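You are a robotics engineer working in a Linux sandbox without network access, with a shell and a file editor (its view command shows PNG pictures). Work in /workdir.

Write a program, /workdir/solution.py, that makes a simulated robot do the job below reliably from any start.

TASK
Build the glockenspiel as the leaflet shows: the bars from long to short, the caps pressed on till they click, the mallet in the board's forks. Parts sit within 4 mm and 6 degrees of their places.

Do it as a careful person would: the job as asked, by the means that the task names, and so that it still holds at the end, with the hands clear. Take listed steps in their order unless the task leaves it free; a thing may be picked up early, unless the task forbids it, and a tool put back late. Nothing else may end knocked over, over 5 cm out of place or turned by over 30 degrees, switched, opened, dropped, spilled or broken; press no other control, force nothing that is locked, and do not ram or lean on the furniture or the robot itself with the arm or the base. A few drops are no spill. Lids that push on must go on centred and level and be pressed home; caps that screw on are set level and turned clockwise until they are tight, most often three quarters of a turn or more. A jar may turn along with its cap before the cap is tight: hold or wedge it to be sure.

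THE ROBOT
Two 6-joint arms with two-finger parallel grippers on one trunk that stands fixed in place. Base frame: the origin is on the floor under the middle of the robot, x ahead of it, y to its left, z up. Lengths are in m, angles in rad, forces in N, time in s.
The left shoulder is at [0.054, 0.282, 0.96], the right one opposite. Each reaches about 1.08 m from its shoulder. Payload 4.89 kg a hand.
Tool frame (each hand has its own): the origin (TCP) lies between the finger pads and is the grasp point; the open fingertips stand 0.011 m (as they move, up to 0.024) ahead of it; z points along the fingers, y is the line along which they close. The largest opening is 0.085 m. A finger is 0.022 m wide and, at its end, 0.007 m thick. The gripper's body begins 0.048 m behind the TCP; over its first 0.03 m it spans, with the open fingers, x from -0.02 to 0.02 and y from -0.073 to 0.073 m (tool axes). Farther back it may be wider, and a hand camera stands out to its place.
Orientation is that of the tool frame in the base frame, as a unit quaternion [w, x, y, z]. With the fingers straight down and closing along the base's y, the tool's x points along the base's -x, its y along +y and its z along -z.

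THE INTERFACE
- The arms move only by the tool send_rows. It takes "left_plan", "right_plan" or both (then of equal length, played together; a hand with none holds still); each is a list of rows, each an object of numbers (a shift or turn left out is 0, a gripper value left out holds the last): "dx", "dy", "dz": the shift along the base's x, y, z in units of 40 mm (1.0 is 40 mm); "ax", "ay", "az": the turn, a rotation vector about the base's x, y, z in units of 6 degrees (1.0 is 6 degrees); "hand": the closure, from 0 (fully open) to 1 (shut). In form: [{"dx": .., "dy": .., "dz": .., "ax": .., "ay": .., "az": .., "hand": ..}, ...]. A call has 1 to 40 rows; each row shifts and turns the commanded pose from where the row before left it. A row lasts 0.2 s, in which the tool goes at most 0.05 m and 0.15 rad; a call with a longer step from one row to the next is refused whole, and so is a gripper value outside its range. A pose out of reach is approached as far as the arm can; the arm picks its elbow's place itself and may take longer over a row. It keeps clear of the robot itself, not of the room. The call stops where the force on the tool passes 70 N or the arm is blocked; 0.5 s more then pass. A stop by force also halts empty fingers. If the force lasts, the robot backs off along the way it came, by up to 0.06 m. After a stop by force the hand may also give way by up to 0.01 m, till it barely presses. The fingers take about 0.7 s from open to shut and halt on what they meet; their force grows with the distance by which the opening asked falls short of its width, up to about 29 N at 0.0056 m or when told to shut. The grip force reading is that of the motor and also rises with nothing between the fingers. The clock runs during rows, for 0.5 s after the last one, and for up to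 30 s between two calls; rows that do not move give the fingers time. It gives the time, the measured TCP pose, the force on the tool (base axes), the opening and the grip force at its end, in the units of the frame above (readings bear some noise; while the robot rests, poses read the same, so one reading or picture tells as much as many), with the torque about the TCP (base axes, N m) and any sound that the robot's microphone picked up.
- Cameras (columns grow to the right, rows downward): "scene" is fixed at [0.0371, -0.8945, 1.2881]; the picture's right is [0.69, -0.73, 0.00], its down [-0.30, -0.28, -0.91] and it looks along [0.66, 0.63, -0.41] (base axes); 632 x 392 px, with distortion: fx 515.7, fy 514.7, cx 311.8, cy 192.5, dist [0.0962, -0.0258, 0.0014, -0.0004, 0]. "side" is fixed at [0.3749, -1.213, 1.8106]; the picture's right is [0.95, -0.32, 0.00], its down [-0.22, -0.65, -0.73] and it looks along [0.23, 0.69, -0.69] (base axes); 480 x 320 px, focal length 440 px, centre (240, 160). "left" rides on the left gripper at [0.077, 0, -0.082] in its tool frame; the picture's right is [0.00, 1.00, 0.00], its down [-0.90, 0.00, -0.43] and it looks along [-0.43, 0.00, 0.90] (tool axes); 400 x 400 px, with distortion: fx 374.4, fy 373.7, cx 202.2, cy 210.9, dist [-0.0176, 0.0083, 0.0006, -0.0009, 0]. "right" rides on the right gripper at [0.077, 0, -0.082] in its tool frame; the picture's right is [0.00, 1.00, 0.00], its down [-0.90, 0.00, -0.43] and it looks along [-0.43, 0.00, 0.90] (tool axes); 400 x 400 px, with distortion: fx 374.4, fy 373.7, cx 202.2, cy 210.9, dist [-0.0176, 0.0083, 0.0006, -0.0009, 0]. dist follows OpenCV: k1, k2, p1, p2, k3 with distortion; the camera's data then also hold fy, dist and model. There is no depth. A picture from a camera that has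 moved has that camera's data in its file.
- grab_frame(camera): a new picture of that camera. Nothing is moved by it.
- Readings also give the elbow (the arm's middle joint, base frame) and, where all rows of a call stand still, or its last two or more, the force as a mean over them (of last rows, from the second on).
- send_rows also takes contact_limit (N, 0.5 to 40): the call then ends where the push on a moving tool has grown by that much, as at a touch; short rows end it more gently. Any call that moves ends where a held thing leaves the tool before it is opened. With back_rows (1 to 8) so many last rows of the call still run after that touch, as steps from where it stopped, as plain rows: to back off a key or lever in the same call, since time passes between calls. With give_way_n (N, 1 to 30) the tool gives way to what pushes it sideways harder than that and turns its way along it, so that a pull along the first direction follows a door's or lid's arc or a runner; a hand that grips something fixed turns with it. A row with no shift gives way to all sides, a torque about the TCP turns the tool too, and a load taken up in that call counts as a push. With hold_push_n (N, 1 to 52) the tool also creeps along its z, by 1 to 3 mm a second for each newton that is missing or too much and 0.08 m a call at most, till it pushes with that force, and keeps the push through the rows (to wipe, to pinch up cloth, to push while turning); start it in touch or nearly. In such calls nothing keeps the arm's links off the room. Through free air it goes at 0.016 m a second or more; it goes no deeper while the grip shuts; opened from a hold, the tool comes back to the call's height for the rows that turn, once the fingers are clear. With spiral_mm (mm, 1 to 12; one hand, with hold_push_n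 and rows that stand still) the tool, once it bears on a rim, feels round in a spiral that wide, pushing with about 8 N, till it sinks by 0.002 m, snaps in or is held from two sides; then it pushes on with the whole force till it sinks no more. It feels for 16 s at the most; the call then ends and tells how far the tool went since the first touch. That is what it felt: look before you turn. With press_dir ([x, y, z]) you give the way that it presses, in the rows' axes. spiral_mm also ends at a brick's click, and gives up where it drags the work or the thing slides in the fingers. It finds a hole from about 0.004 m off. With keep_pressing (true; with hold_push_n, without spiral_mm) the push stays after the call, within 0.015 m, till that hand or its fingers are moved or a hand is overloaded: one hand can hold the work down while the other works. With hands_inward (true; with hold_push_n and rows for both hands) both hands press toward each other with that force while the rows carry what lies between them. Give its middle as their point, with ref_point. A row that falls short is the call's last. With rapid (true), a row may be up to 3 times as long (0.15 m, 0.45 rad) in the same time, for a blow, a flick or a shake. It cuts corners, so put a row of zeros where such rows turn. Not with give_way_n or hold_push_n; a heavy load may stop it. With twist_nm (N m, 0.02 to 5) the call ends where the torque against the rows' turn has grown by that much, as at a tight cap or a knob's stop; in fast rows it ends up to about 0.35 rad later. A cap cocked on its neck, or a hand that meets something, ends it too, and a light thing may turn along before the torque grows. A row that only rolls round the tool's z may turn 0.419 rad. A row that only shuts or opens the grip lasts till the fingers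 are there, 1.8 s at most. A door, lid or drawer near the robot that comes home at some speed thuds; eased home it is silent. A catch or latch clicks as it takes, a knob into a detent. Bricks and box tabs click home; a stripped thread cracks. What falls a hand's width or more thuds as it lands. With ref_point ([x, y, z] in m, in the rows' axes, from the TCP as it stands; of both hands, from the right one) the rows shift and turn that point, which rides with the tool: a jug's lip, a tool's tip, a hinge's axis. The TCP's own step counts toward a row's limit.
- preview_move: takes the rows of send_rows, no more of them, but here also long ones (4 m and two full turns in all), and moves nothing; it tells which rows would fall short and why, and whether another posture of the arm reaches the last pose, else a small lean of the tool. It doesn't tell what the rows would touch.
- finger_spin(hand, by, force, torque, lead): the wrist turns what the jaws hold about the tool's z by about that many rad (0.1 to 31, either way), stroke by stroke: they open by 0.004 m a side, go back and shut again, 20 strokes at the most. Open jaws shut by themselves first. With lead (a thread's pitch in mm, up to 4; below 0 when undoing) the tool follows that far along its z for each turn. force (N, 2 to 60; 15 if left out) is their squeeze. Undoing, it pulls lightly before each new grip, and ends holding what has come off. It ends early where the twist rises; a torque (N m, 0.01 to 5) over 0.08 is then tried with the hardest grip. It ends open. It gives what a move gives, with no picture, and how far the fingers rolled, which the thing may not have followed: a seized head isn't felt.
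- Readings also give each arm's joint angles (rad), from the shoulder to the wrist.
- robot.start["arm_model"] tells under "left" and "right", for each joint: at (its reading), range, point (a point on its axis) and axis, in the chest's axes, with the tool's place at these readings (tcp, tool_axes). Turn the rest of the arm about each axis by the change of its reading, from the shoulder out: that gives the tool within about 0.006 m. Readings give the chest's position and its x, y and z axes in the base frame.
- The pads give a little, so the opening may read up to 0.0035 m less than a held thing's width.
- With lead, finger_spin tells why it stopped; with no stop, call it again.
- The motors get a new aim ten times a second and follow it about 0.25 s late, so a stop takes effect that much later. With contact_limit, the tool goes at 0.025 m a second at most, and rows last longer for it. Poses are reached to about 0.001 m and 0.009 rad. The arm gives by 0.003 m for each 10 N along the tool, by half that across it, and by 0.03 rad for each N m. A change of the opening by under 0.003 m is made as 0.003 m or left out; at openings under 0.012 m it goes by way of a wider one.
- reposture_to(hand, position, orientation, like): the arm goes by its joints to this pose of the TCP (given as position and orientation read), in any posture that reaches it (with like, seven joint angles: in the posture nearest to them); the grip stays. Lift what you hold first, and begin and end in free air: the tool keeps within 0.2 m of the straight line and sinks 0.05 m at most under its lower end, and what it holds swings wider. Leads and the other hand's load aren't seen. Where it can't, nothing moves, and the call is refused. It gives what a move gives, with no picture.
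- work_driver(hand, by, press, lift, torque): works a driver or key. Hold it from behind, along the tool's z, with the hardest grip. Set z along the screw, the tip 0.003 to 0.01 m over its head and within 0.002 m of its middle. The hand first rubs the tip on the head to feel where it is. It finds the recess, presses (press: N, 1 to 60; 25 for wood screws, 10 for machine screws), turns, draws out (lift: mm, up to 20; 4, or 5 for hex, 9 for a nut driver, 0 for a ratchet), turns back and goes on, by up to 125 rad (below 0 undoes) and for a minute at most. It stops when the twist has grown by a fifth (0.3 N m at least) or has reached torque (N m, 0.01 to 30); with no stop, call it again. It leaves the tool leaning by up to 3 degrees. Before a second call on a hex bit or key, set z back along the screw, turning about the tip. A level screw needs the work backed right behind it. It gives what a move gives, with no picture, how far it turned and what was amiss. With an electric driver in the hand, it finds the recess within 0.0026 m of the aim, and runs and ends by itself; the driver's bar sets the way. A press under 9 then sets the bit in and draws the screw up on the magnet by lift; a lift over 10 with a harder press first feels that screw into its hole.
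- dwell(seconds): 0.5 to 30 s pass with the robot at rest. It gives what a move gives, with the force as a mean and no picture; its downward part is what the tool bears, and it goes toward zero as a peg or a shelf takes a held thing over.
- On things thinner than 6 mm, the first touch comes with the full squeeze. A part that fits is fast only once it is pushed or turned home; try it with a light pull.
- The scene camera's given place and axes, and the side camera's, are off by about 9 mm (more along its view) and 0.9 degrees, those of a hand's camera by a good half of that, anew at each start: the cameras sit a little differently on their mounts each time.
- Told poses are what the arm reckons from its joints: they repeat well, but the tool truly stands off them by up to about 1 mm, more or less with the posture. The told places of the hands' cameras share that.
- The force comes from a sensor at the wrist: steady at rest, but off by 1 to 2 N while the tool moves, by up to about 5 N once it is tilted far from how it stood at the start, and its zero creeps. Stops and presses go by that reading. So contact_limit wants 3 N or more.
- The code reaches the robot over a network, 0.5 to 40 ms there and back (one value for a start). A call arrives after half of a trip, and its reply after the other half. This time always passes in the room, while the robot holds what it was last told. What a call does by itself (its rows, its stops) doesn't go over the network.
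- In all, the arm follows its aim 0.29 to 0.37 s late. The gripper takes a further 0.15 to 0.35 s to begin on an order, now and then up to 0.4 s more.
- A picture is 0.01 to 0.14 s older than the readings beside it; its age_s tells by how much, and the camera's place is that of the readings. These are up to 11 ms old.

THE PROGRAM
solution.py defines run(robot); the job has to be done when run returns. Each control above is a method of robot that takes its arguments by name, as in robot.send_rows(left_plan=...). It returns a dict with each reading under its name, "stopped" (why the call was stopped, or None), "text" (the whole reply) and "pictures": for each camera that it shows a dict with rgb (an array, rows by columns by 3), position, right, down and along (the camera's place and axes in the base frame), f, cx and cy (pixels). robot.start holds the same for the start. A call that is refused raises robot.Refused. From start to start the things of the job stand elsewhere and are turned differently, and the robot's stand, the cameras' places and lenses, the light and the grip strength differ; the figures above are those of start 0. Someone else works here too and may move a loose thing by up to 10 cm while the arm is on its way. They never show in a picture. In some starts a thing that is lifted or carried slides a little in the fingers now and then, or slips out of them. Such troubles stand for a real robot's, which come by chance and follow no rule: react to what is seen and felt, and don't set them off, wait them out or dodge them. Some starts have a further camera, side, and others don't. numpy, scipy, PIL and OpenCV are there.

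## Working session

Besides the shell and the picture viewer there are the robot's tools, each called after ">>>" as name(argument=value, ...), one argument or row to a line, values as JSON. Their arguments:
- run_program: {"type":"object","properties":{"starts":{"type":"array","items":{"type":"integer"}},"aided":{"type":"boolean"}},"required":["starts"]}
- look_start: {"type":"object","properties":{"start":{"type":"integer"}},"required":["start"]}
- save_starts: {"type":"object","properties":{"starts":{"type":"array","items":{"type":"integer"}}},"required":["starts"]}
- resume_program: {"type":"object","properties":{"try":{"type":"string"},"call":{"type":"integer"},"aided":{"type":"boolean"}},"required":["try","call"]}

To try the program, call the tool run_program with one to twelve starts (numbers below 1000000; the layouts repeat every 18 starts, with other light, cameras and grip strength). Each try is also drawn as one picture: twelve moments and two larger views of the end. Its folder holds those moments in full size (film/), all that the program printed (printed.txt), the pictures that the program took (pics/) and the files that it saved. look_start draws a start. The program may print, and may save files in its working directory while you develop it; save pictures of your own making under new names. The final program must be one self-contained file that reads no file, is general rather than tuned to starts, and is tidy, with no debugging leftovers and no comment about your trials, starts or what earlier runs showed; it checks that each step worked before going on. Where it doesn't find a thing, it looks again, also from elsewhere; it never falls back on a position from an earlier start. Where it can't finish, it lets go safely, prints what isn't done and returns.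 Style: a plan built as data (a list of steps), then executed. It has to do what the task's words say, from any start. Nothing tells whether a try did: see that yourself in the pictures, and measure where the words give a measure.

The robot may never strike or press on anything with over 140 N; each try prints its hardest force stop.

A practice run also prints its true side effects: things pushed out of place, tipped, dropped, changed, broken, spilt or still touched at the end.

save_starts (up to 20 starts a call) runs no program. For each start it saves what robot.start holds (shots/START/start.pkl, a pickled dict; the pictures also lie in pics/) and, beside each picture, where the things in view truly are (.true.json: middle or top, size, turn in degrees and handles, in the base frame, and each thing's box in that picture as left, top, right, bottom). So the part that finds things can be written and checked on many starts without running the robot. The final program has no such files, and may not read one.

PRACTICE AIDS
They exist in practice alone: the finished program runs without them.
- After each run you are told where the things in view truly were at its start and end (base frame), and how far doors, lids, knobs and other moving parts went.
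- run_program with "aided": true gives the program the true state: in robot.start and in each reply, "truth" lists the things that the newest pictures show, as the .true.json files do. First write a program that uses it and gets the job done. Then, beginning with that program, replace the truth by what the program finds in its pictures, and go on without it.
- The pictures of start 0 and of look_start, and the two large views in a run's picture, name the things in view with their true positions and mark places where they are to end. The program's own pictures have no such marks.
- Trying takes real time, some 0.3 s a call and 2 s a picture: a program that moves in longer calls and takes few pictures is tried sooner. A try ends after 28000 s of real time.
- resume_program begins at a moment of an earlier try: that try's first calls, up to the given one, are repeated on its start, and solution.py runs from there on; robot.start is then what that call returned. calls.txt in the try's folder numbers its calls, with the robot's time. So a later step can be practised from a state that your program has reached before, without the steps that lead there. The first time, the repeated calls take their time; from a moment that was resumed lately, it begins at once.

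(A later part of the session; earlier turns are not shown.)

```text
_S,_ST,_LAST=_pk.loads(b'\x80\x04\x95\xa1-\x00\x00\x00\x00\x00\x00}\x94(\x8c\x01n\x94M\t\x01\x8c\x05parts\x94]\x94(\x8c\x16numpy._core.multiarray\x94\x8c\x0c_reconstruct\x94\x93\x94\x8c\x05numpy\x94\x8c\x07ndarray\x94\x93\x94K\x00\x85\x94C\x01b\x94\x87\x94R\x94(K\x01K\x04K\x04\x86\x94h\x07\x8c\x05dtype\x94\x93\x94\x8c\x02f8\x94\x89\x88\x87\x94R\x94(K\x03\x8c\x01<\x94NNNJ\xff\xff\xff\xffJ\xff\xff\xff\xffK\x00t\x94b\x89C\x80\x06jQ\xd4\x8e\xa5\xac\xbf:\xd3\xafJ(\xf3\xef?\x8f\xce\xfa\rR\xc6Y\xbf\xea\xd1\x1e\x193h\xea?\x8b\xb3\xe9q*\xf3\xef\xbf\xd5\xa6r\x98i\xa5\xac\xbf\x19\x8c\xb6\x07\x17FH?\xdb\x05\xbaD\xe7\xb5\xb6\xbf\x8bC\x84\xb0\x00ZE?\xc9\xff\xdd\xfb\xd2iZ?\x85M\\\xd4\xfc\xff\xef?M\xc5}\x91\xf8\t\xe7?\x00\x00\x00\x00\x00\x00\x00\x00\x00\x00\x00\x00\x00\x00\x00\x00\x00\x00\x00\x00\x00\x00\x00\x00\x00\x00\x00\x00\x00\x00\xf0?\x94t\x94b\x89\x89\x87\x94h\x06h\tK\x00\x85\x94h\x0b\x87\x94R\x94(K\x01K\x04K\x04\x86\x94h\x13\x89C\x80\xf0\xfd\x88b+d\xbd\xbf\xd9\\\xfc\xf7\xd1\xc9\xef?\xdbQ\n\x0f\xad\xcdY\xbfX\xac\xb6\x9e(,\xec?\xd1\x90\xccI\xd4\xc9\xef\xbfN\xed\x91r\x1ad\xbd\xbf\xa0\xee\xd1\x8b\x0b\x82G?\xb0\xe4\xb9\xfdu\x8d\xb7\xbf\xd3]\x06\x0ewmA?*\xfcS\xc7u\xfbZ?D\xc4\x06\xdc\xfc\xff\xef?\x89\x8aw\x9e\x83X\xe7?\x00\x00\x00\x00\x00\x00\x00\x00\x00\x00\x00\x00\x00\x00\x00\x00\x00\x00\x00\x00\x00\x00\x00\x00\x00\x00\x00\x00\x00\x00\xf0?\x94t\x94b\x88\x89\x87\x94h\x06h\tK\x00\x85\x94h\x0b\x87\x94R\x94(K\x01K\x04K\x04\x86\x94h\x13\x89C\x80\x9e\xa1\x8a\xba\xd8\x16\\?\x87#9Q\xfa\xff\xef?\x8e\xfc\x18\xdap\xcdY\xbf\xba\x11\xd0\x88\xeb\xc6\xe9?m\xc4XT\xfc\xff\xef\xbf\xd1m\xf1\xb6\xc8\x1b\\?\x15\x1c\xc8\xee\x8cuH?\x14\xd7\xc41Oa\xb6\xbf\xe5z\xc0\xc02\x8cH?\xeaD\xfb\xcf\x0f\xc8Y?-\xd5\xaa\xd0\xfc\xff\xef?\x91|G\xe0\x89W\xe7?\x00\x00\x00\x00\x00\x00\x00\x00\x00\x00\x00\x00\x00\x00\x00\x00\x00\x00\x00\x00\x00\x00\x00\x00\x00\x00\x00\x00\x00\x00\xf0?\x94t\x94b\x88\x89\x87\x94h\x06h\tK\x00\x85\x94h\x0b\x87\x94R\x94(K\x01K\x04K\x04\x86\x94h\x13\x89C\x809\xd3\xafJ(\xf3\xef?\'jQ\xd4\x8e\xa5\xac?\x8e\xce\xfa\rR\xc6Y\xbf\xa4Q\x84X\xb9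,\xeb?\xf5\xa6r\x98i\xa5\xac\xbf\x8c\xb3\xe9q*\xf3\xef?\x10\x8c\xb6\x07\x17FH?\xb2\xddf\xacw\xab\x96?\xc9\xff\xdd\xfb\xd2iZ?\x7fC\x84\xb0\x00ZE\xbf\x85M\\\xd4\xfc\xff\xef?\x12\xb9EP\x8f\x07\xe8?\x00\x00\x00\x00\x00\x00\x00\x00\x00\x00\x00\x00\x00\x00\x00\x00\x00\x00\x00\x00\x00\x00\x00\x00\x00\x00\x00\x00\x00\x00\xf0?\x94t\x94b\x88\x89\x87\x94h\x06h\tK\x00\x85\x94h\x0b\x87\x94R\x94(K\x01K\x04K\x04\x86\x94h\x13\x89C\x809\xd3\xafJ(\xf3\xef?(jQ\xd4\x8e\xa5\xac?\x8f\xce\xfa\rR\xc6Y\xbf\x84\xd6^\x90\x0e\x1e\xeb?\xf5\xa6r\x98i\xa5\xac\xbf\x8c\xb3\xe9q*\xf3\xef?\x19\x8c\xb6\x07\x17FH?\xe1t\x1e2\xff\x17\x84\xbf\xc8\xff\xdd\xfb\xd2iZ?\x8aC\x84\xb0\x00ZE\xbf\x85M\\\xd4\xfc\xff\xef?k\x8a\xb8\n\xbb\x07\xe8?\x00\x00\x00\x00\x00\x00\x00\x00\x00\x00\x00\x00\x00\x00\x00\x00\x00\x00\x00\x00\x00\x00\x00\x00\x00\x00\x00\x00\x00\x00\xf0?\x94t\x94b\x88\x89\x87\x94h\x06h\tK\x00\x85\x94h\x0b\x87\x94R\x94(K\x01K\x04K\x04\x86\x94h\x13\x89C\x808\xd3\xafJ(\xf3\xef?\'jQ\xd4\x8e\xa5\xac?\x8f\xce\xfa\rR\xc6Y\xbff[9\xc8c\x0f\xeb?\xf4\xa6r\x98i\xa5\xac\xbf\x8b\xb3\xe9q*\xf3\xef?\x19\x8c\xb6\x07\x17FH?K\xa9Bo\xbba\xa5\xbf\xc8\xff\xdd\xfb\xd2iZ?\x89C\x84\xb0\x00ZE\xbf\x85M\\\xd4\xfc\xff\xef?\xc5[+\xc5\xe6\x07\xe8?\x00\x00\x00\x00\x00\x00\x00\x00\x00\x00\x00\x00\x00\x00\x00\x00\x00\x00\x00\x00\x00\x00\x00\x00\x00\x00\x00\x00\x00\x00\xf0?\x94t\x94b\x88\x89\x87\x94h\x06h\tK\x00\x85\x94h\x0b\x87\x94R\x94(K\x01K\x04K\x04\x86\x94h\x13\x89C\x808\xd3\xafJ(\xf3\xef?&jQ\xd4\x8e\xa5\xac?\x8f\xce\xfa\rR\xc6Y\xbfG\xe0\x13\x00\xb9\x00\xeb?\xf5\xa6r\x98i\xa5\xac\xbf\x8b\xb3\xe9q*\xf3\xef?\x1f\x8c\xb6\x07\x17FH?\xae\xda\xfe\x88\xbb\xde\xb2\xbf\xc8\xff\xdd\xfb\xd2iZ?\x8fC\x84\xb0\x00ZE\xbf\x85M\\\xd4\xfc\xff\xef?\x1d-\x9e\x7f\x12\x08\xe8?\x00\x00\x00\x00\x00\x00\x00\x00\x00\x00\x00\x00\x00\x00\x00\x00\x00\x00\x00\x00\x00\x00\x00\x00\x00\x00\x00\x00\x00\x00\xf0?\x94t\x94b\x88\x89\x87\x94h\x06h\tK\x00\x85\x94h\x0b\x87\x94R\x94(K\x01K\x04K\x04\x86\x94h\x13\x89C\x80\xde\x99\x05\xd0\xce\xf4\xef?\x8cX\'\xe2o\xbe\xaa?\xb2\x1e\xae_\xb31X\xbfY\xe8\xbc1e\xeb\xea?%\x0bu3M\xbe\xaa\xbf\x06\xa0\xec\xa7\xd0\xf4\xef?\x7f\xa5\x8a\xd4m\xecG?\xc5S\xcf\xb9\x04\xee\xba\xbf=i\xdeC2\xc9X?\xfcV:b\x07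]E\xbf\xc9\x11\x8f\'\xfd\xff\xef?u\xeaV\x89)\x08\xe8?\x00\x00\x00\x00\x00\x00\x00\x00\x00\x00\x00\x00\x00\x00\x00\x00\x00\x00\x00\x00\x00\x00\x00\x00\x00\x00\x00\x00\x00\x00\xf0?\x94t\x94b\x88\x89\x87\x94h\x06h\tK\x00\x85\x94h\x0b\x87\x94R\x94(K\x01K\x04K\x04\x86\x94h\x13\x89C\x80]r\xd4\x98#\xf2\xef?z\x9e\xfbM[\xc2\xad?jE\x87\xe7\xb8\x86[\xbf\xa8Z\x99\x85-\xdd\xea?\xb7{\xe2\xe03\xc2\xad\xbf\xe3)M!&\xf2\xef?RX*\x81[?H?\xedY\xd7s\xc3\x9f\xc1\xbf:b\xfbD4/\\?\x95\xfe\xdc#\xb6\x01E\xbf\x83\xb1Qw\xfc\xff\xef?\nJX\xb5_\x08\xe8?\x00\x00\x00\x00\x00\x00\x00\x00\x00\x00\x00\x00\x00\x00\x00\x00\x00\x00\x00\x00\x00\x00\x00\x00\x00\x00\x00\x00\x00\x00\xf0?\x94t\x94b\x88\x89\x87\x94h\x06h\tK\x00\x85\x94h\x0b\x87\x94R\x94(K\x01K\x04K\x04\x86\x94h\x13\x89C\x80P-Y|\xab\xee\xef?\xce]\x1a\xf0t\xa3\xb0?\xb0c\xc6a\xa1\xb5X\xbf>{Rt\x9a\xcc\xea?`~\x8c\x89c\xa3\xb0\xbf\xc3$Xv\xad\xee\xef?\xff=h\x81a\xd1G?L\xdbsn\xa4\xba\xc5\xbfM\x1b\x83\xcdfnY?G\x92:\xaf<\x8eD\xbf\x1d\x0c\x9e\x0f\xfd\xff\xef?\xac\xa3nv{\x08\xe8?\x00\x00\x00\x00\x00\x00\x00\x00\x00\x00\x00\x00\x00\x00\x00\x00\x00\x00\x00\x00\x00\x00\x00\x00\x00\x00\x00\x00\x00\x00\xf0?\x94t\x94b\x88\x89\x87\x94h\x06h\tK\x00\x85\x94h\x0b\x87\x94R\x94(K\x01K\x04K\x04\x86\x94h\x13\x89C\x80\xb6\xe0\tW\x95\xf2\xef?(s\xba\x14\x99\xff\xac?\xb6OT\xd7\xa0\x84\x80\xbfXL\xaa\x91;\xc3\xea?UZ\xa3\xb5S\xff\xac\xbf;\xf6g\xa9\xd9\xf2\xef?{\xe3\x82M\xa5\xc3??C;w\xb60\xca\xc9\xbflu\x9d\x9f;\x8c\x80?\x1e\xa7\xda\xac$j\xfc\xbe\x13\x01s\x8a\xbb\xff\xef?<W\xbc\xaf\xc4\x00\xe8?\x00\x00\x00\x00\x00\x00\x00\x00\x00\x00\x00\x00\x00\x00\x00\x00\x00\x00\x00\x00\x00\x00\x00\x00\x00\x00\x00\x00\x00\x00\xf0?\x94t\x94b\x88\x89\x87\x94h\x06h\tK\x00\x85\x94h\x0b\x87\x94R\x94(K\x01K\x04K\x04\x86\x94h\x13\x89C\x80\xcd6\xff\xff\xff\xff\xef?\xe8\x8c\xda\x8d{\x8cw\xbeY\x0cp\x13\xe7[\xcc\xbeH\xdb\xf4\ni\xa5\xe5?\xe3BpqS\x8cw>\xdd\xf7\xff\xff\xff\xff\xef?Z\n\x18~c\xa1\xa6\xbe\xa7\xa3*n\xdf\x9c\xd8\xbf\x9e\xb1\xc3\x1b\xe7[\xcc>1+$\xd7b\xa1\xa6>\xf0.\xff\xff\xff\xff\xef?\xc6\xd7\x12\xc3\xb2\xff\xe6?\x00\x00\x00\x00\x00\x00\x00\x00\x00\x00\x00\x00\x00\x00\x00\x00\x00\x00\x00\x00\x00\x00\x00\x00\x00\x00\x00\x00\x00\x00\xf0?\x94t\x94b\x89\x89\x87\x94h\x06h\tK\x00\x85\x94h\x0b\x87\x94R\x94(K\x01K\x04K\x04\x86\x94h\x13\x89C\x80?\xef\xfe\xff\xff\xff\xef?\xd2\xbd=\xdb\x8b\x98\x82>\xe1\x03\x0c\x84f\x81\xd0\xbem\xe6\x0ft\x07=\xe8?{6u\x97\x86\x97\x82\xbet\x15\xfc\xff\xff\xff\xef?\x81\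xda\xe7\xfdo\xa8\xdf>\xe6\x89A\xb8^\xd8\xda\xbf\x83\xa4\xa0\xcdf\x81\xd0>\xe4\x05\x8b\xd7o\xa8\xdf\xbeX\x05\xfb\xff\xff\xff\xef?\xa0\xed;\xe4\xcf\xfe\xe6?\x00\x00\x00\x00\x00\x00\x00\x00\x00\x00\x00\x00\x00\x00\x00\x00\x00\x00\x00\x00\x00\x00\x00\x00\x00\x00\x00\x00\x00\x00\xf0?\x94t\x94b\x89\x89\x87\x94h\x06h\tK\x00\x85\x94h\x0b\x87\x94R\x94(K\x01K\x04K\x04\x86\x94h\x13\x89C\x80\x03\x85\xff\xff\xff\xff\xef?B\xdbs\x87\'\xbe\\\xbe\xe5\xd8u\xc0q-\xc6\xbe\xe6~\xa0\xc5%\x1d\xe7?X\x1a\xff.s\xbf\\>\x11\xc8\xff\xff\xff\xff\xef?\xdc\x14\xbd\xe0\xb8\xe8\xbd>\xe4\xd9\xb2!P\xaf\xd8\xbf\x01[\xbe\xb9q-\xc6>\x87\x14\xa9\xf4\xb8\xe8\xbd\xbe!M\xff\xff\xff\xff\xef?\x8a\xa7\xc0\x93\xa3\xff\xe6?\x00\x00\x00\x00\x00\x00\x00\x00\x00\x00\x00\x00\x00\x00\x00\x00\x00\x00\x00\x00\x00\x00\x00\x00\x00\x00\x00\x00\x00\x00\xf0?\x94t\x94b\x89\x89\x87\x94h\x06h\tK\x00\x85\x94h\x0b\x87\x94R\x94(K\x01K\x04K\x04\x86\x94h\x13\x89C\x80\xef\xf5\xff\xff\xff\xff\xef?"\xcd\xfa\t\xae\xac\x8d\xbe\xa5\xd5O\xf6TC\xa8>\x8f\x85Vj\xdad\xe4?\xe8\xb2F\x92\x9d\xac\x8d>8\x89\xff\xff\xff\xff\xef?[\xf7\xfe\x0b\x01\xb8\xc5>X\x14\x0e\x1e$\xe6\xd0\xbf\x0e\xbd\x8e8VC\xa8\xbe\'\n\x7f\xf5\x00\xb8\xc5\xbe\xdf\x80\xff\xff\xff\xff\xef?iu\xc4\x99$\xff\xe6?\x00\x00\x00\x00\x00\x00\x00\x00\x00\x00\x00\x00\x00\x00\x00\x00\x00\x00\x00\x00\x00\x00\x00\x00\x00\x00\x00\x00\x00\x00\xf0?\x94t\x94b\x89\x89\x87\x94h\x06h\tK\x00\x85\x94h\x0b\x87\x94R\x94(K\x01K\x04K\x04\x86\x94h\x13\x89C\x80\x94\xb5\xfd\xff\xff\xff\xef?\xfd\xfd\x8f\'\xfe\xf5\x8d\xbe\xf1R\xcb\xcd\xb32\xd8\xbeO\xffe\xbe4\x91\xe4?<Cc\x94%\xf6\x8d>\x80\xf4\xff\xff\xff\xff\xef?X\x96\xdb\x13y\x11\xaa>+\xb8#\xce\x0b,\xdd\xbf\xf9,\x97\xc1\xb32\xd8>\x12]\xdc\xe8{\x11\xaa\xbe\xd4\xab\xfd\xff\xff\xff\xef?m\xc7\xa9\x00|\xff\xe6?\x00\x00\x00\x00\x00\x00\x00\x00\x00\x00\x00\x00\x00\x00\x00\x00\x00\x00\x00\x00\x00\x00\x00\x00\x00\x00\x00\x00\x00\x00\xf0?\x94t\x94b\x89\x89\x87\x94h\x06h\tK\x00\x85\x94h\x0b\x87\x94R\x94(K\x01K\x04K\x04\x86\x94h\x13\x89C\x80\xf8\xfa\xfe\xff\xff\xff\xef?\x169\xdeR\x03\xecs\xbe\xfb*\xee\x80C\'\xd0\xbe+NU\xf9\xd2\xfe\xe9?\n\x0f\x0e\xa9\xa8\xebs>j\xe0\xff\xff\xff\xff\xef?\x1f\x06RE\\s\xb6\xbe\x01\xfes\x1e\xcf_\xd7\xbf\xf3$\xeb\x87C\'\xd0>x"\xdf\xf4[s\xb6>\x91\xdb\xfe\xff\xff\xff\xef?d\x149j\xfa\xfe\xe6?\x00\x00\x00\x00\x00\x00\x00\x00\x00\x00\x00\x00\x00\x00\x00\x00\x00\x00\x00\x00\x00\x00\x00\x00\x00\x00\x00\x00\x00\x00\xf0?\x94t\x94b\x89\x89\x87\x94h\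x06h\tK\x00\x85\x94h\x0b\x87\x94R\x94(K\x01K\x04K\x04\x86\x94h\x13\x89C\x80\xebR\xff\xff\xff\xff\xef?\xcfDG\xdd\xcf\x82\x89\xbe\xe7z\xbdK\xd3C\xca\xbe\x1a\x10T\xa2\x17\x18\xec?L\x11)Z\xce\x82\x89>T\xff\xff\xff\xff\xff\xef?\xf6\xc21\x96czm\xbeg\xf8\xa5:%a\xd7\xbf=|5M\xd3C\xca>\xbf\'\xd7\xa5Nzm>\x83S\xff\xff\xff\xff\xef?\xf3\xc6\x84}f\xff\xe6?\x00\x00\x00\x00\x00\x00\x00\x00\x00\x00\x00\x00\x00\x00\x00\x00\x00\x00\x00\x00\x00\x00\x00\x00\x00\x00\x00\x00\x00\x00\xf0?\x94t\x94b\x89\x89\x87\x94h\x06h\tK\x00\x85\x94h\x0b\x87\x94R\x94(K\x01K\x04K\x04\x86\x94h\x13\x89C\x80\x9a7\xff\xff\xff\xff\xef?.\x97\x16\xd2^\x9eW\xbe\xdc[0*\xa7O\xcc>\xd9\xdfI>\xeb\xec\xef?{Vg\xcd\xed\x9cW>\x83\xd5\xff\xff\xff\xff\xef?\xe6\xa2\xd5\xac\x9a\x11\xba>PE\xa6\xf7\xd5=\xda\xbf\x19\xa1\xff.\xa7O\xcc\xbe\xcc\xe8\xf0\x97\x9a\x11\xba\xbe&\r\xff\xff\xff\xff\xef? b\xb3\xd6\xb3\xff\xe6?\x00\x00\x00\x00\x00\x00\x00\x00\x00\x00\x00\x00\x00\x00\x00\x00\x00\x00\x00\x00\x00\x00\x00\x00\x00\x00\x00\x00\x00\x00\xf0?\x94t\x94b\x89\x89\x87\x94h\x06h\tK\x00\x85\x94h\x0b\x87\x94R\x94(K\x01K\x04K\x04\x86\x94h\x13\x89C\x80B\x01\x9e*\x9d\xc8\xb9\xbf\x9e&\xaa$X\xd6\xef?\x12\x04\xfc\x9d\xc6\xea\xe6>\x10$?\x18\x15\'\xe5?\x7f\'\xc8 X\xd6\xef\xbf\x93\xd1!-\x9d\xc8\xb9\xbf\x9dF\x1a\x16\xf5r\x1f?Nn\xc4\x91\x06;\x8a\xbf\xcd\xb1\xeb0\xe1\x93\x1f?\xbe\x82R\xa46P\xb4>A\xc0\x1a\xfc\xff\xff\xef?\xad\x03<\xe1\xee\xb3\xe7?\x00\x00\x00\x00\x00\x00\x00\x00\x00\x00\x00\x00\x00\x00\x00\x00\x00\x00\x00\x00\x00\x00\x00\x00\x00\x00\x00\x00\x00\x00\xf0?\x94t\x94b\x89\x89\x87\x94e\x8c\x04arms\x94]\x94((h\x06h\tK\x00\x85\x94h\x0b\x87\x94R\x94(K\x01K\x04K\x04\x86\x94h\x13\x89C\x80\xaa\xd9\xe7t\xe8\xff\xef?\\BT\xe0\xb2rp?\x02\x8a\xb0\xa6+\x9bd\xbf\xaen\xb1~\x84Nn\xbf\x0c\xd6j\xdd\x0fkp\xbf\xa7O:_\xe6\xff\xef?\xa8\xc9*\x05\x9e\xb4g?\x06\x9b)`JHQ?\xbd\x13\xe0\xb3y\xb3d?\x9a\x86\x85\x86g\x9fg\xbf\xab{\xb9\x95\xf0\xff\xef?\xfd[\xeb\x99\xb1\xeeA\xbf\x00\x00\x00\x00\x00\x00\x00\x00\x00\x00\x00\x00\x00\x00\x00\x00\x00\x00\x00\x00\x00\x00\x00\x00\x00\x00\x00\x00\x00\x00\xf0?\x94t\x94bh\x06h\tK\x00\x85\x94h\x0b\x87\x94R\x94(K\x01K\x03\x85\x94h\x10\x8c\x02f4\x94\x89\x88\x87\x94R\x94(K\x03h\x14NNNJ\xff\xff\xff\xffJ\xff\xff\xff\xffK\x00t\x94b\x89C\x0c(\xd1{?\x07h\x80?\xe7\xcb\x81?\x94t\x94bh\x04\x8c\x06scalar\x94\x93\x94h\x10\x8c\x02f8\x94\x89\x88\x87\x94R\x94(K\x03h\x14NNNJ\xff\xff\xff\xffJ\xff\xff\xff\xffK\x00t\x94bC\x08\t\x9aU\x0b\xc6\xfe\xe6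?\x94\x86\x94R\x94h\x06h\tK\x00\x85\x94h\x0b\x87\x94R\x94(K\x01K\x03\x85\x94h\x13\x89C\x18\x96\x90\x0fz6\xab\xae?\x1d\xc9\xe5?\xa4\xdf\xda?\xd6\xc5m4\x80\xb7\xee?\x94t\x94bh\x06h\tK\x00\x85\x94h\x0b\x87\x94R\x94(K\x01K\x04K\x04\x86\x94h\x13\x89C\x80\xa2}\xe4\xaa0\xb8\x02\xbf\xab\xa1\xde\xfd\xe2\xe0\xec\xbf\xaf\x96\xbe\x16\x12\x92\xdb\xbf\x98\xac\x01\xcc\x81\xd9\xb3?\x02\x12\xe97\xff\xff\xef?\x1f\x91\x08\xf5(w:\xbf \x85\x8cgK\x01I?\x00\x08%|q\xae<?]|\xd1\xb52DL\xbfb\x94\x18M\x11\x92\xdb\xbf\xd2\x13\nQ\xe2\xe0\xec?pQ\xf4\x146\xcd\xb4\xbf\x00\x00\x00\x00\x00\x00\x00\x00\x00\x00\x00\x00\x00\x00\x00\x00\x00\x00\x00\x00\x00\x00\x00\x00\x00\x00\x00\x00\x00\x00\xf0?\x94t\x94bt\x94(h\x06h\tK\x00\x85\x94h\x0b\x87\x94R\x94(K\x01K\x04K\x04\x86\x94h\x13\x89C\x80\xe0\x15\xe1?\xd1\xff\xef?\x14\xda\xebO\x82m[\xbfc\x00X\xd1\xdeyz\xbfy\x1e\xc2\xdfZWc?\xa7s\xd5\x8c\x95\xb1[?\x08\xc1\xe1j\xf6\xff\xef?\xa2\xab\xddC\x11\x88d?>\xbb\x00*9ym?\xc6\xd1F\x9fpuz?)\xb0\xd5\x06\xdd\x9ed\xbf\x86\xcd\xf7\x99\xcd\xff\xef?\x9a\xae\xd7\xd2\xd3\xaa<?\x00\x00\x00\x00\x00\x00\x00\x00\x00\x00\x00\x00\x00\x00\x00\x00\x00\x00\x00\x00\x00\x00\x00\x00\x00\x00\x00\x00\x00\x00\xf0?\x94t\x94bh\x06h\tK\x00\x85\x94h\x0b\x87\x94R\x94(K\x01K\x03\x85\x94h\xac\x89C\x0c\xdf\xdd}?\xb45~?\xba\x1c\x82?\x94t\x94bh\xb1h\xb4C\x08\xa9MZ\xa4X\x07\xe7?\x94\x86\x94R\x94h\x06h\tK\x00\x85\x94h\x0b\x87\x94R\x94(K\x01K\x03\x85\x94h\x13\x89C\x18\x96\x90\x0fz6\xab\xae?\xa5,C\x1c\xeb\xe2\xda\xbf\xd6\xc5m4\x80\xb7\xee?\x94t\x94bh\x06h\tK\x00\x85\x94h\x0b\x87\x94R\x94(K\x01K\x04K\x04\x86\x94h\x13\x89C\x80\xdf\xb7\xdc\';&C?\xbe\xf1\x1e\xc1\x16\xde\xec\xbf\x01\xd2=<\xc6\x9d\xdb\xbf\xb8\x15\xfb\xcb\xee\xc9\xb3?\x90\xce\xef\x1b\xff\xff\xef?\x80\x90\x14\xbf\xce\xc8,?\x00\x98\xa7\xb5pUM?\x004U0*\xa93?\x01\xc2\x9b\xf9l[G\xbf\x80\x87$\xa9\xc7\x9d\xdb\xbf\xadmH8\x16\xde\xec?\xd8\xa1E\xb6\xf3\xfd\xb4\xbf\x00\x00\x00\x00\x00\x00\x00\x00\x00\x00\x00\x00\x00\x00\x00\x00\x00\x00\x00\x00\x00\x00\x00\x00\x00\x00\x00\x00\x00\x00\xf0?\x94t\x94bt\x94e\x8c\x07leaflet\x94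]\x94h\x06h\tK\x00\x85\x94h\x0b\x87\x94R\x94(K\x01K\x04K\x04\x86\x94h\x13\x89C\x80\xea\xc9\x81vfPi?\xea\x9e\xd2\x9c\xb6\x04\xe0?\xdbL>+\xb6\xb3\xeb\xbf\x84\x05y\xe73\xb8\xf1?\x9da\xc9\xfc\xf5\xff\xef\xbf\xe3\x9f\xcch\xe3WY?/\x11\xf6\'\x07\xeae\xbf\xcf\r@\xfa\xafX\xc1\xbf\x00\x00\x00\x00\x00\x00\x00\x00\x1e\x122\xd6\xbe\xb3\xeb?\xbf\t\xe9\x9f\xbb\x04\xe0?\xacw\xee\x85\xc45\xec?\x00\x00\x00\x00\x00\x00\x00\x00\x00\x00\x00\x00\x00\x00\x00\x00\x00\x00\x00\x00\x00\x00\x00< truncated 1567 characters >x00\x00\x00\x00\x00G\x00\x00\x00\x00\x00\x00\x00\x00G\x00\x00\x00\x00\x00\x00\x00\x00e\x8c\nleft_width\x94G?\xb5\xd68\x86YJ\xf5\x8c\x12left_gripper_force\x94G?\xb9\x99\x99\x99\x99\x99\x9a\x8c\x11left_joint angles\x94]\x94(G?\xaa\x9f\xbev\xc8\xb49G?\xcc\xcc\xcc\xcc\xcc\xcc\xcdG\x00\x00\x00\x00\x00\x00\x00\x00G?\xf8\x93t\xbcj~\xfaG?\xfc-\x0eV\x04\x18\x93G?\xf9\x1a\x9f\xbev\xc8\xb4G?\xaa\x9f\xbev\xc8\xb49e\x8c\nleft_elbow\x94]\x94(G?\xc3\xb6E\xa1\xca\xc0\x83G?\xda\x1eOv_\xd8\xaeG?\xf5\xfb~\x90\xff\x97$e\x8c\x0eright_position\x94]\x94(G?\xe4\x18\x93t\xbcj\x7fG\xbf\xd1/\x1a\x9f\xbev\xc9G?\xee\xf7e\xfd\x8a\xda\xbae\x8c\x11right_orientation\x94]\x94(G\x00\x00\x00\x00\x00\x00\x00\x00G\x00\x00\x00\x00\x00\x00\x00\x00G?\xf0\x00\x00\x00\x00\x00\x00G\x00\x00\x00\x00\x00\x00\x00\x00e\x8c\x13right_contact_force\x94]\x94(G\x00\x00\x00\x00\x00\x00\x00\x00G\x00\x00\x00\x00\x00\x00\x00\x00G\x00\x00\x00\x00\x00\x00\x00\x00e\x8c\x0fright_ft_torque\x94]\x94(G\x00\x00\x00\x00\x00\x00\x00\x00G\x00\x00\x00\x00\x00\x00\x00\x00G\x00\x00\x00\x00\x00\x00\x00\x00e\x8c\x0bright_width\x94G?\xb5\xd68\x86YJ\xf5\x8c\x13right_gripper_force\x94G\x00\x00\x00\x00\x00\x00\x00\x00\x8c\x12right_joint angles\x94]\x94(G?\x9f\xbev\xc8\xb49XG?\xd1hr\xb0 \xc4\x9cG\x00\x00\x00\x00\x00\x00\x00\x00G?\xfbx\xd4\xfd\xf3\xb6FG?\xff\xd7\n=p\xa3\xd7G?\xf9"\xd0\xe5`A\x89G?\x9e\xb8Q\xeb\x85\x1e\xb8e\x8c\x0bright_elbow\x94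]\x94(G?\xc6E\xa1\xca\xc0\x83\x12G\xbf\xda=p\xa3\xd7\n=G?\xf5\xe7\x03\xaf\xb7\xe9\x10e\x8c\x0echest position\x94]\x94(G\xbf\x1a6\xe2\xeb\x1cC-G\xbf\x1a6\xe2\xeb\x1cC-G?\xee\xb7\x804m\xc5\xd6e\x8c\nchest axes\x94]\x94(]\x94(G?\xf0\x00\x00\x00\x00\x00\x00G\x00\x00\x00\x00\x00\x00\x00\x00G\x00\x00\x00\x00\x00\x00\x00\x00e]\x94(G\x00\x00\x00\x00\x00\x00\x00\x00G?\xf0\x00\x00\x00\x00\x00\x00G\x00\x00\x00\x00\x00\x00\x00\x00e]\x94(G\x00\x00\x00\x00\x00\x00\x00\x00G\x00\x00\x00\x00\x00\x00\x00\x00G?\xf0\x00\x00\x00\x00\x00\x00ee\x8c\x08pictures\x94}\x94(\x8c\x05scene\x94}\x94(\x8c\x08position\x94h\x06h\tK\x00\x85\x94h\x0b\x87\x94R\x94(K\x01K\x03\x85\x94h\x10\x8c\x02f8\x94\x89\x88\x87\x94R\x94(K\x03h\x14NNNJ\xff\xff\xff\xffJ\xff\xff\xff\xffK\x00t\x94b\x89C\x18\x8a\x8e\xe4\xf2\x1f\xd2\xdf?d]\xdcF\x03x\xf3\xbf{\x83/L\xa6\n\xf1?\x94t\x94b\x8c\x05right\x94h\x06h\tK\x00\x85\x94h\x0b\x87\x94R\x94(K\x01K\x03\x85\x94j%\x01\x00\x00\x89C\x18\xa3\x01\xbc\x05\x12\x14\xef?\x99\xbb\x96\x90\x0fz\xce\xbf\x00\x00\x00\x00\x00\x00\x00\x00\x94t\x94b\x8c\x04down\x94h\x06h\tK\x00\x85\x94h\x0b\x87\x94R\x94(K\x01K\x03\x85\x94j%\x01\x00\x00\x89C\x18}\xae\xb6b\x7f\xd9\xad\xbf\x00\x91~\xfb:p\xce\xbf\x82sF\x94\xf6\x06\xef\xbf\x94t\x94b\x8c\x05along\x94h\x06h\tK\x00\x85\x94h\x0b\x87\x94R\x94(K\x01K\x03\x85\x94j%\x01\x00\x00\x89C\x18<\xbdR\x96!\x8e\xcd?\x18\x95\xd4\th"\xee?K\xc8\x07=\x9bU\xcf\xbf\x94t\x94b\x8c\x01f\x94G@\x80l\x00\x00\x00\x00\x00\x8c\x02cx\x94G@s|\xcc\xcc\xcc\xcc\xcd\x8c\x02cy\x94G@h\x10\x00\x00\x00\x00\x00\x8c\x02fy\x94G@\x80c33333\x8c\x04dist\x94h\x06h\tK\x00\x85\x94h\x0b\x87\x94R\x94(K\x01K\x05\x85\x94j%\x01\x00\x00\x89C(\x1b\r\xe0-\x90\xa0\xb8?\xb3{\xf2\xb0Pk\x9a\xbf\xc7\xba\xb8\x8d\x06\xf0V?-C\x1c\xeb\xe26:\xbf\x00\x00\x00\x00\x00\x00\x00\x00\x94t\x94b\x8c\x05model\x94\x8c\x06radial\x94\x8c\x05age_s\x94G?\xb3333333u\x8c\x05right\x94}\x94(\x8c\x08position\x94h\x06h\tK\x00\x85\x94h\x0b\x87\x94R\x94(K\x01K\x03\x85\x94j%\x01\x00\x00\x89C\x18\xc8\x07=\x9bU\x9f\xe1?|a2U0*\xd1\xbfz\xc7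):\x92\xcb\xf0?\x94t\x94b\x8c\x05right\x94h\x06h\tK\x00\x85\x94h\x0b\x87\x94R\x94(K\x01K\x03\x85\x94j%\x01\x00\x00\x89C\x18a2U0*\xa9C\xbf\x00\x00\x00\x00\x00\x00\xf0?\xc7\xba\xb8\x8d\x06\xf0F?\x94t\x94b\x8c\x04down\x94h\x06h\tK\x00\x85\x94h\x0b\x87\x94R\x94(K\x01K\x03\x85\x94j%\x01\x00\x00\x89C\x18Y\x17\xb7\xd1\x00\xde\xec?-C\x1c\xeb\xe26*?\x04V\x0e-\xb2\x9d\xdb?\x94t\x94b\x8c\x05along\x94h\x06h\tK\x00\x85\x94h\x0b\x87\x94R\x94(K\x01K\x03\x85\x94j%\x01\x00\x00\x89C\x18\x04V\x0e-\xb2\x9d\xdb?\x92\xcb\x7fH\xbf}M?Y\x17\xb7\xd1\x00\xde\xec\xbf\x94t\x94bj>\x01\x00\x00G@wffffff\x8c\x02cx\x94G@iFfffff\x8c\x02cy\x94G@j\\\xcc\xcc\xcc\xcc\xcd\x8c\x02fy\x94G@w[33333\x8c\x04dist\x94h\x06h\tK\x00\x85\x94h\x0b\x87\x94R\x94(K\x01K\x05\x85\x94j%\x01\x00\x00\x89C(/n\xa3\x01\xbc\x05\x92\xbf\x8fSt$\x97\xff\x80?a2U0*\xa9C?\x92\xcb\x7fH\xbf}M\xbf\x00\x00\x00\x00\x00\x00\x00\x00\x94t\x94b\x8c\x05model\x94\x8c\x06radial\x94\x8c\x05age_s\x94G?\x9d\xb2-\x0eV\x04\x19u\x8c\x04left\x94}\x94(\x8c\x08position\x94h\x06h\tK\x00\x85\x94h\x0b\x87\x94R\x94(K\x01K\x03\x85\x94j%\x01\x00\x00\x89C\x18\x94\x87\x85Z\xd3\xbc\xe1?\xc0[ A\xf1c\xd0?yX\xa85\xcd;\xf2?\x94t\x94b\x8c\x05right\x94h\x06h\tK\x00\x85\x94h\x0b\x87\x94R\x94(K\x01K\x03\x85\x94j%\x01\x00\x00\x89C\x18\x00\x00\x00\x00\x00\x00\x00\x00\x00\x00\x00\x00\x00\x00\xf0?a2U0*\xa9S\xbf\x94t\x94b\x8c\x04down\x94h\x06h\tK\x00\x85\x94h\x0b\x87\x94R\x94(K\x01K\x03\x85\x94j%\x01\x00\x00\x89C\x18\xeeZB>\xe8\xd9\xec?-C\x1c\xeb\xe26:?r\xf9\x0f\xe9\xb7\xaf\xdb?\x94t\x94b\x8c\x05along\x94h\x06h\tK\x00\x85\x94h\x0b\x87\x94R\x94(K\x01K\x03\x85\x94j%\x01\x00\x00\x89C\x18r\xf9\x0f\xe9\xb7\xaf\xdb?\xfc\xa9\xf1\xd2MbP\xbf\xeeZB>\xe8\xd9\xec\xbf\x94t\x94bj>\x01\x00\x00G@wffffff\x8c\x02cx\x94G@iFfffff\x8c\x02cy\x94G@j\\\xcc\xcc\xcc\xcc\xcd\x8c\x02fy\x94G@w[33333\x8c\x04dist\x94h\x06h\tK\x00\x85\x94h\x0b\x87\x94R\x94(K\x01K\x05\x85\x94j%\x01\x00\x00\x89C(/n\xa3\x01\xbc\x05\x92\xbf\x8fSt$\x97\xff\x80?a2U0*\xa9C?\x92\xcb\x7fH\xbf}M\xbf\x00\x00\x00\x00\x00\x00\x00\x00\x94t\x94b\x8c\x05model\x94\x8c\x06radial\x94\x8c\x05age_s\x94G?\x9c\xac\x081&\xe9yu\x8c\x04side\x94}\x94(\x8c\x08position\x94h\x06h\tK\x00\x85\x94h\x0b\x87\x94R\x94(K\x01K\x03\x85\x94j%\x01\x00\x00\x89C\x181\x08\xac\x1cZd\xc3?Tt$\x97\xff\x90\xf3\xbf\xa5N@\x13a\xc3\xfa?\x94t\x94b\x8c\x05right\x94h\x06h\tK\x00\x85\x94h\x0b\x87\x94R\x94(K\x01K\x03\x85\x94j%\x01\x00\x00\x89C\x18\xd0\xb3Y\xf5\xb9\xda\xea?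\xd7\x12\xf2A\xcff\xe1\xbf\x00\x00\x00\x00\x00\x00\x00\x00\x94t\x94b\x8c\x04down\x94h\x06h\tK\x00\x85\x94h\x0b\x87\x94R\x94(K\x01K\x03\x85\x94j%\x01\x00\x00\x89C\x18\x18\x95\xd4\th"\xd4\xbf\xa3\x01\xbc\x05\x12\x14\xdf\xbfa\xc3\xd3+e\x19\xea\xbf\x94t\x94b\x8c\x05along\x94h\x06h\tK\x00\x85\x94h\x0b\x87\x94R\x94(K\x01K\x03\x85\x94j%\x01\x00\x00\x89C\x18\xfc\xa9\xf1\xd2Mb\xdc?\x81\x95C\x8bl\xe7\xe5?2\xe6\xae%\xe4\x83\xe2\xbf\x94t\x94bj>\x01\x00\x00G@{y\x99\x99\x99\x99\x9a\x8c\x02cx\x94G@n\x00\x00\x00\x00\x00\x00\x8c\x02cy\x94G@d\x00\x00\x00\x00\x00\x00\x8c\x05age_s\x94G?\xb7\n=p\xa3\xd7\nuu\x8c\tarm_model\x94}\x94(jw\x01\x00\x00}\x94(\x8c\x02at\x94]\x94(G?\xaa\xce\xee\x0f<\xb3\xe5G?\xcc\xc6?\x14\x12\x05\xbcG\x00\x00\x00\x00\x00\x00\x00\x00G?\xf8\x92O"}\x02\x8aG?\xfc/Y\x89\xdf\x11sG?\xf9\x1a\xd4,<\x9e\xedG?\xaa\xa1\x0e\x02!Bpe\x8c\x05range\x94]\x94(]\x94(G\xc0\x07\xbc\x89\xf4\n(xG@\x07\xbc\x89\xf4\n(xe]\x94(G\xbf\xfa\x87i\xec,\xe4eG?\xffF\xbc\xe8S;\x10e]\x94(G\x00\x00\x00\x00\x00\x00\x00\x00G\x00\x00\x00\x00\x00\x00\x00\x00e]\x94(G?\xa1\xdf\xb98\x9bR\x00G@\x06\xe6\x12\x83\x90B\xd9e]\x94(G\xbf\xf2nC\xaay\xbb\xaeG@\x13\x0f\x1a\x9f\xbev\xc9e]\x94(G\xc0\x07\xbc\x89\xf4\n(xG@\x07\xbc\x89\xf4\n(xe]\x94(G\xc0\x08oD\x91)\x88\x90G@\x08oD\x91)\x88\x90ee\x8c\x05point\x94]\x94(]\x94(G?\xae\xb8Q\xeb\x85\x1e\xb8G?\xda\xe1G\xae\x14z\xe1G\x00\x00\x00\x00\x00\x00\x00\x00e]\x94(G?\xab\x08\x9a\x02u%FG?\xd2\x0f\x90\x96\xbb\x98\xc8G\x00\x00\x00\x00\x00\x00\x00\x00e]\x94(G?\xab\x08\x9a\x02u%FG?\xd2\x0f\x90\x96\xbb\x98\xc8G\x00\x00\x00\x00\x00\x00\x00\x00e]\x94(G?\xc3\xc0\x1a6\xe2\xeb\x1cG?\xda\x1c\xac\x081&\xe9G?\xda\x83\xe4%\xae\xe62e]\x94(G?\xe1=\x07\xc8K]\xccG?\xd8\xd3Z\x85\x87\x93\xdeG?\xd5\xc9\x1d\x14\xe3\xbc\xd3e]\x94(G?\xe1\x06\xf6\x94Fs\x82G?\xd0\xb5\xdc\xc6?\x14\x12G?\xd5\xc9\x1d\x14\xe3\xbc\xd3e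]\x94(G?\xe49X\x10bM\xd3G?\xd0]c\x88e\x94\xafG?\xce\xc8\xb49X\x10bee\x8c\x04axis\x94]\x94(]\x94(G\x00\x00\x00\x00\x00\x00\x00\x00G\x00\x00\x00\x00\x00\x00\x00\x00G\xbf\xf0\x00\x00\x00\x00\x00\x00e]\x94(G?\xaa\xc7\x10\xcb)^\x9eG?\xef\xf4\x87\xfc\xb9#\xa3G\x00\x00\x00\x00\x00\x00\x00\x00e]\x94(G\x00\x00\x00\x00\x00\x00\x00\x00G\x00\x00\x00\x00\x00\x00\x00\x00G\x00\x00\x00\x00\x00\x00\x00\x00e]\x94(G?\xaa\xc7\x10\xcb)^\x9eG?\xef\xf4\x87\xfc\xb9#\xa3G\x00\x00\x00\x00\x00\x00\x00\x00e]\x94(G\xbf\xaa\xc7\x10\xcb)^\x9eG\xbf\xef\xf4\x87\xfc\xb9#\xa3G\x00\x00\x00\x00\x00\x00\x00\x00e]\x94(G?\xef\xf4\x87\xfc\xb9#\xa3G\xbf\xaa\xc7\x10\xcb)^\x9eG?PbM\xd2\xf1\xa9\xfce]\x94(G\xbfM}\xbfH\x7f\xcb\x92G?]}\xbfH\x7f\xcb\x92G?\xf0\x00\x00\x00\x00\x00\x00ee\x8c\x06slides\x94]\x94(\x89\x89\x89\x89\x89\x89\x89e\x8c\x03tcp\x94]\x94(G?\xe4:)\xc7y\xa6\xb5G?\xd0Xy=\xd9\x7fcG?\xb90\xbe\r\xed(\x8de\x8c\ttool_axes\x94]\x94(]\x94(G\xbf\xf0\x00\x00\x00\x00\x00\x00G?3\xa9*0U2aG\xbfM}\xbfH\x7f\xcb\x92e]\x94(G?3\xa9*0U2aG?\xf0\x00\x00\x00\x00\x00\x00G\xbf]}\xbfH\x7f\xcb\x92e]\x94(G?M}\xbfH\x7f\xcb\x92G\xbf]}\xbfH\x7f\xcb\x92G\xbf\xf0\x00\x00\x00\x00\x00\x00eeujL\x01\x00\x00}\x94(j\xc6\x01\x00\x00]\x94(G?\x9fE\xe0\xb4\xe1\x1d\xbdG?\xd1r\x9b(\x0f\x12\xc2G\x00\x00\x00\x00\x00\x00\x00\x00G?\xfb{5*\x848\tG?\xff\xd7\xdb\xf4\x87\xfc\xb9G?\xf9!\xff.H\xe8\xa7G?\x9f\x19P3\x1e:~ej\xc8\x01\x00\x00]\x94(]\x94(G\xc0\x07\xbc\x89\xf4\n(xG@\x07\xbc\x89\xf4\n(xe]\x94(G\xbf\xfa\x87i\xec,\xe4eG?\xffF\xbc\xe8S;\x10e]\x94(G\x00\x00\x00\x00\x00\x00\x00\x00G\x00\x00\x00\x00\x00\x00\x00\x00e]\x94(G?\xa1\xdf\xb98\x9bR\x00G@\x06\xe6\x12\x83\x90B\xd9e]\x94(G\xbf\xf2nC\xaay\xbb\xaeG@\x13\x0f\x1a\x9f\xbev\xc9e]\x94(G\xc0\x07\xbc\x89\xf4\n(xG@\x07\xbc\x89\xf4\n(xe]\x94(G\xc0\x08oD\x91)\x88\x90G@\x08oD\x91)\x88\x90eej\xd1\x01\x00\x00]\x94(]\x94(G?\xae\xb8Q\xeb\x85\x1e\xb8G\xbf\xda\xe1G\xae\x14z\xe1G\x00\x00\x00\x00\x00\x00\x00\x00e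]\x94(G?\xac\x91\xd1N;\xcd6G\xbf\xd2\r\xed(\x8c\xe7\x04G\x00\x00\x00\x00\x00\x00\x00\x00e]\x94(G?\xac\x91\xd1N;\xcd6G\xbf\xd2\r\xed(\x8c\xe7\x04G\x00\x00\x00\x00\x00\x00\x00\x00e]\x94(G?\xc6L/\x83{J#G\xbf\xda5?|\xed\x91hG?\xda1\xf8\xa0\x90-\xe0e]\x94(G?\xe1\x06$\xdd/\x1a\xa0G\xbf\xd9\x82\xa9\x93\x0b\xe0\xdfG?\xcf\xf6+j\xe7\xd5ge]\x94(G?\xe0\xe61\xf8\xa0\x90.G\xbf\xd1a\xe4\xf7e\xfd\x8bG?\xcf\xf6+j\xe7\xd5ge]\x94(G?\xe4\x19e+\xd3\xc3aG\xbf\xd10\xbe\r\xed(\x8dG?\xc3)^\x9e\x1b\x08\x9aeej\xda\x01\x00\x00]\x94(]\x94(G\x00\x00\x00\x00\x00\x00\x00\x00G\x00\x00\x00\x00\x00\x00\x00\x00G?\xf0\x00\x00\x00\x00\x00\x00e]\x94(G\xbf\x9fU\x9b=\x07\xc8KG?\xef\xfb\xe7l\x8bC\x96G\x00\x00\x00\x00\x00\x00\x00\x00e]\x94(G\x00\x00\x00\x00\x00\x00\x00\x00G\x00\x00\x00\x00\x00\x00\x00\x00G\x00\x00\x00\x00\x00\x00\x00\x00e]\x94(G\xbf\x9fU\x9b=\x07\xc8KG?\xef\xfb\xe7l\x8bC\x96G\x00\x00\x00\x00\x00\x00\x00\x00e]\x94(G?\x9fU\x9b=\x07\xc8KG\xbf\xef\xfb\xe7l\x8bC\x96G\x00\x00\x00\x00\x00\x00\x00\x00e]\x94(G\xbf\xef\xfb\xe7l\x8bC\x96G\xbf\x9fU\x9b=\x07\xc8KG\x00\x00\x00\x00\x00\x00\x00\x00e]\x94(G\x00\x00\x00\x00\x00\x00\x00\x00G\x00\x00\x00\x00\x00\x00\x00\x00G\xbf\xf0\x00\x00\x00\x00\x00\x00eej\xe3\x01\x00\x00]\x94(\x89\x89\x89\x89\x89\x89\x89ej\xe5\x01\x00\x00]\x94(G?\xe4\x19e+\xd3\xc3aG\xbf\xd10\xbe\r\xed(\x8dG?\x7f!-w1\x8f\xc5ej\xe7\x01\x00\x00]\x94(]\x94(G\xbf\xf0\x00\x00\x00\x00\x00\x00G\xbf*6\xe2\xeb\x1cC-G\x00\x00\x00\x00\x00\x00\x00\x00e]\x94(G\xbf*6\xe2\xeb\x1cC-G?\xf0\x00\x00\x00\x00\x00\x00G\x00\x00\x00\x00\x00\x00\x00\x00e]\x94(G\x00\x00\x00\x00\x00\x00\x00\x00G\x00\x00\x00\x00\x00\x00\x00\x00G\xbf\xf0\x00\x00\x00\x00\x00\x00eeuuu}\x94(\x8c\x07stopped\x94N\x8c\x04text\x94X1\x03\x00\x00time_s: 392.0\nleft_position: [0.439, 0.4536, 1.1305]\nleft_orientation: [-0.002, -0.045, 0.999, -0.001]\nleft_contact_force: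 [0.2, -0.5, 0.0]\nleft_ft_torque: [0.09, 0.03, 0.0]\nleft_width: 0.0853\nleft_gripper_force: 0.1\nleft_joint angles: [-0.449, -0.323, 0.0, 1.869, 1.541, 1.569, -0.36]\nleft_elbow: [-0.0591, 0.355, 1.363]\nright_position: [0.8339, -0.2015, 0.8329]\nright_orientation: [0.126, 0.028, 0.992, -0.005]\nright_contact_force: [-0.7, 0.7, -0.7]\nright_ft_torque: [-0.06, -0.13, -0.05]\nright_width: 0.032\nright_gripper_force: 0.1\nright_joint angles: [0.122, 0.81, 0.0, 1.33, 2.388, 1.62, 0.173]\nright_elbow: [0.3641, -0.3751, 1.2531]\nright joints allow a turn about the tool\'s z of: [2.793, -3.142]\nchest position: [-0.0001, -0.0001, 0.9599]\nchest axes: [[1.0, 0.0, -0.0001], [0.0, 1.0, 0.0], [0.0001, 0.0, 1.0]]\x94\x8c\x06time_s\x94G@x\x80\x00\x00\x00\x00\x00\x8c\rleft_position\x94]\x94(G?\xdc\x18\x93t\xbcj\x7fG?\xdd\x07\xc8K]\xccdG?\xf2\x16\x87+\x02\x0cJe\x8c\x10left_orientation\x94]\x94(G\xbf`bM\xd2\xf1\xa9\xfcG\xbf\xa7\n=p\xa3\xd7\nG?\xef\xf7\xce\xd9\x16\x87+G\xbfPbM\xd2\xf1\xa9\xfce\x8c\x12left_contact_force\x94]\x94(G?\xc9\x99\x99\x99\x99\x99\x9aG\xbf\xe0\x00\x00\x00\x00\x00\x00G\x00\x00\x00\x00\x00\x00\x00\x00e\x8c\x0eleft_ft_torque\x94]\x94(G?\xb7\n=p\xa3\xd7\nG?\x9e\xb8Q\xeb\x85\x1e\xb8G\x00\x00\x00\x00\x00\x00\x00\x00e\x8c\nleft_width\x94G?\xb5\xd68\x86YJ\xf5\x8c\x12left_gripper_force\x94G?\xb9\x99\x99\x99\x99\x99\x9a\x8c\x11left_joint angles\x94]\x94(G\xbf\xdc\xbcj~\xf9\xdb#G\xbf\xd4\xac\x081&\xe9yG\x00\x00\x00\x00\x00\x00\x00\x00G?\xfd\xe7l\x8bC\x95\x81G?\xf8\xa7\xef\x9d\xb2-\x0eG?\xf9\x1a\x9f\xbev\xc8\xb4G\xbf\xd7\n=p\xa3\xd7\ne\x8c\nleft_elbow\x94]\x94(G\xbf\xaeBZ\xeec\x1f\x8aG?\xd6\xb8Q\xeb\x85\x1e\xb8G?\xf5\xce\xd9\x16\x87+\x02e\x8c\x0eright_position\x94]\x94(G?\xea\xafO\r\x84M\x01G\xbf\xc9\xca\xc0\x83\x12n\x98G?\xea\xa7\x1d\xe6\x9a\xd4,e\x8c\x11right_orientation\x94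]\x94(G?\xc0 \xc4\x9b\xa5\xe3TG?\x9c\xac\x081&\xe9yG?\xef\xbev\xc8\xb49XG\xbftz\xe1G\xae\x14{e\x8c\x13right_contact_force\x94]\x94(G\xbf\xe6ffffffG?\xe6ffffffG\xbf\xe6ffffffe\x8c\x0fright_ft_torque\x94]\x94(G\xbf\xae\xb8Q\xeb\x85\x1e\xb8G\xbf\xc0\xa3\xd7\n=p\xa4G\xbf\xa9\x99\x99\x99\x99\x99\x9ae\x8c\x0bright_width\x94G?\xa0bM\xd2\xf1\xa9\xfc\x8c\x13right_gripper_force\x94G?\xb9\x99\x99\x99\x99\x99\x9a\x8c\x12right_joint angles\x94]\x94(G?\xbf;dZ\x1c\xac\x08G?\xe9\xeb\x85\x1e\xb8Q\xecG\x00\x00\x00\x00\x00\x00\x00\x00G?\xf5G\xae\x14z\xe1HG@\x03\x1a\x9f\xbev\xc8\xb4G?\xf9\xeb\x85\x1e\xb8Q\xecG?\xc6$\xdd/\x1a\x9f\xbee\x8c\x0bright_elbow\x94]\x94(G?\xd7Mj\x16\x1eOvG\xbf\xd8\x01\xa3n.\xb1\xc4G?\xf4\x0c\xb2\x95\xe9\xe1\xb1e\x8c/right joints allow a turn about the tool\'s z of\x94]\x94(G@\x06X\x10bM\xd2\xf2G\xc0\t"\xd0\xe5`A\x89e\x8c\x0echest position\x94]\x94(G\xbf\x1a6\xe2\xeb\x1cC-G\xbf\x1a6\xe2\xeb\x1cC-G?\xee\xb7\x804m\xc5\xd6e\x8c\nchest axes\x94]\x94(]\x94(G?\xf0\x00\x00\x00\x00\x00\x00G\x00\x00\x00\x00\x00\x00\x00\x00G\xbf\x1a6\xe2\xeb\x1cC-e]\x94(G\x00\x00\x00\x00\x00\x00\x00\x00G?\xf0\x00\x00\x00\x00\x00\x00G\x00\x00\x00\x00\x00\x00\x00\x00e]\x94(G?\x1a6\xe2\xeb\x1cC-G\x00\x00\x00\x00\x00\x00\x00\x00G?\xf0\x00\x00\x00\x00\x00\x00ee\x8c\x08pictures\x94}\x94u\x87\x94.')
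_mp=make_plan; _bi=Bench.__init__
def _binit(b,robot):
    robot.start=_ST; _bi(b,robot)
    for p,v in zip([b.board]+b.parts,_S['parts']): p.pose,p.fitted,p.clicked=v
    for a,v in zip(b.arms,_S['arms']): a.camera.offset,a.camera.gains,a.table,a.base,a.mount=v; a.reading=_LAST
    b.leaflet=_S['leaflet']; b.busy=None if _S['busy'] is None else b.arms[_S['busy']]
Bench.__init__=_binit
def make_plan(*a):
    P=_mp(*a); W=[s.words for s in P]; k=W.index('fit the cap 1'); return P[k:k+99]
582:STEP fit the cap 1 after #333
661:STEP fit the cap 2 after #389
695:STEP fit the cap 3 after #412
```

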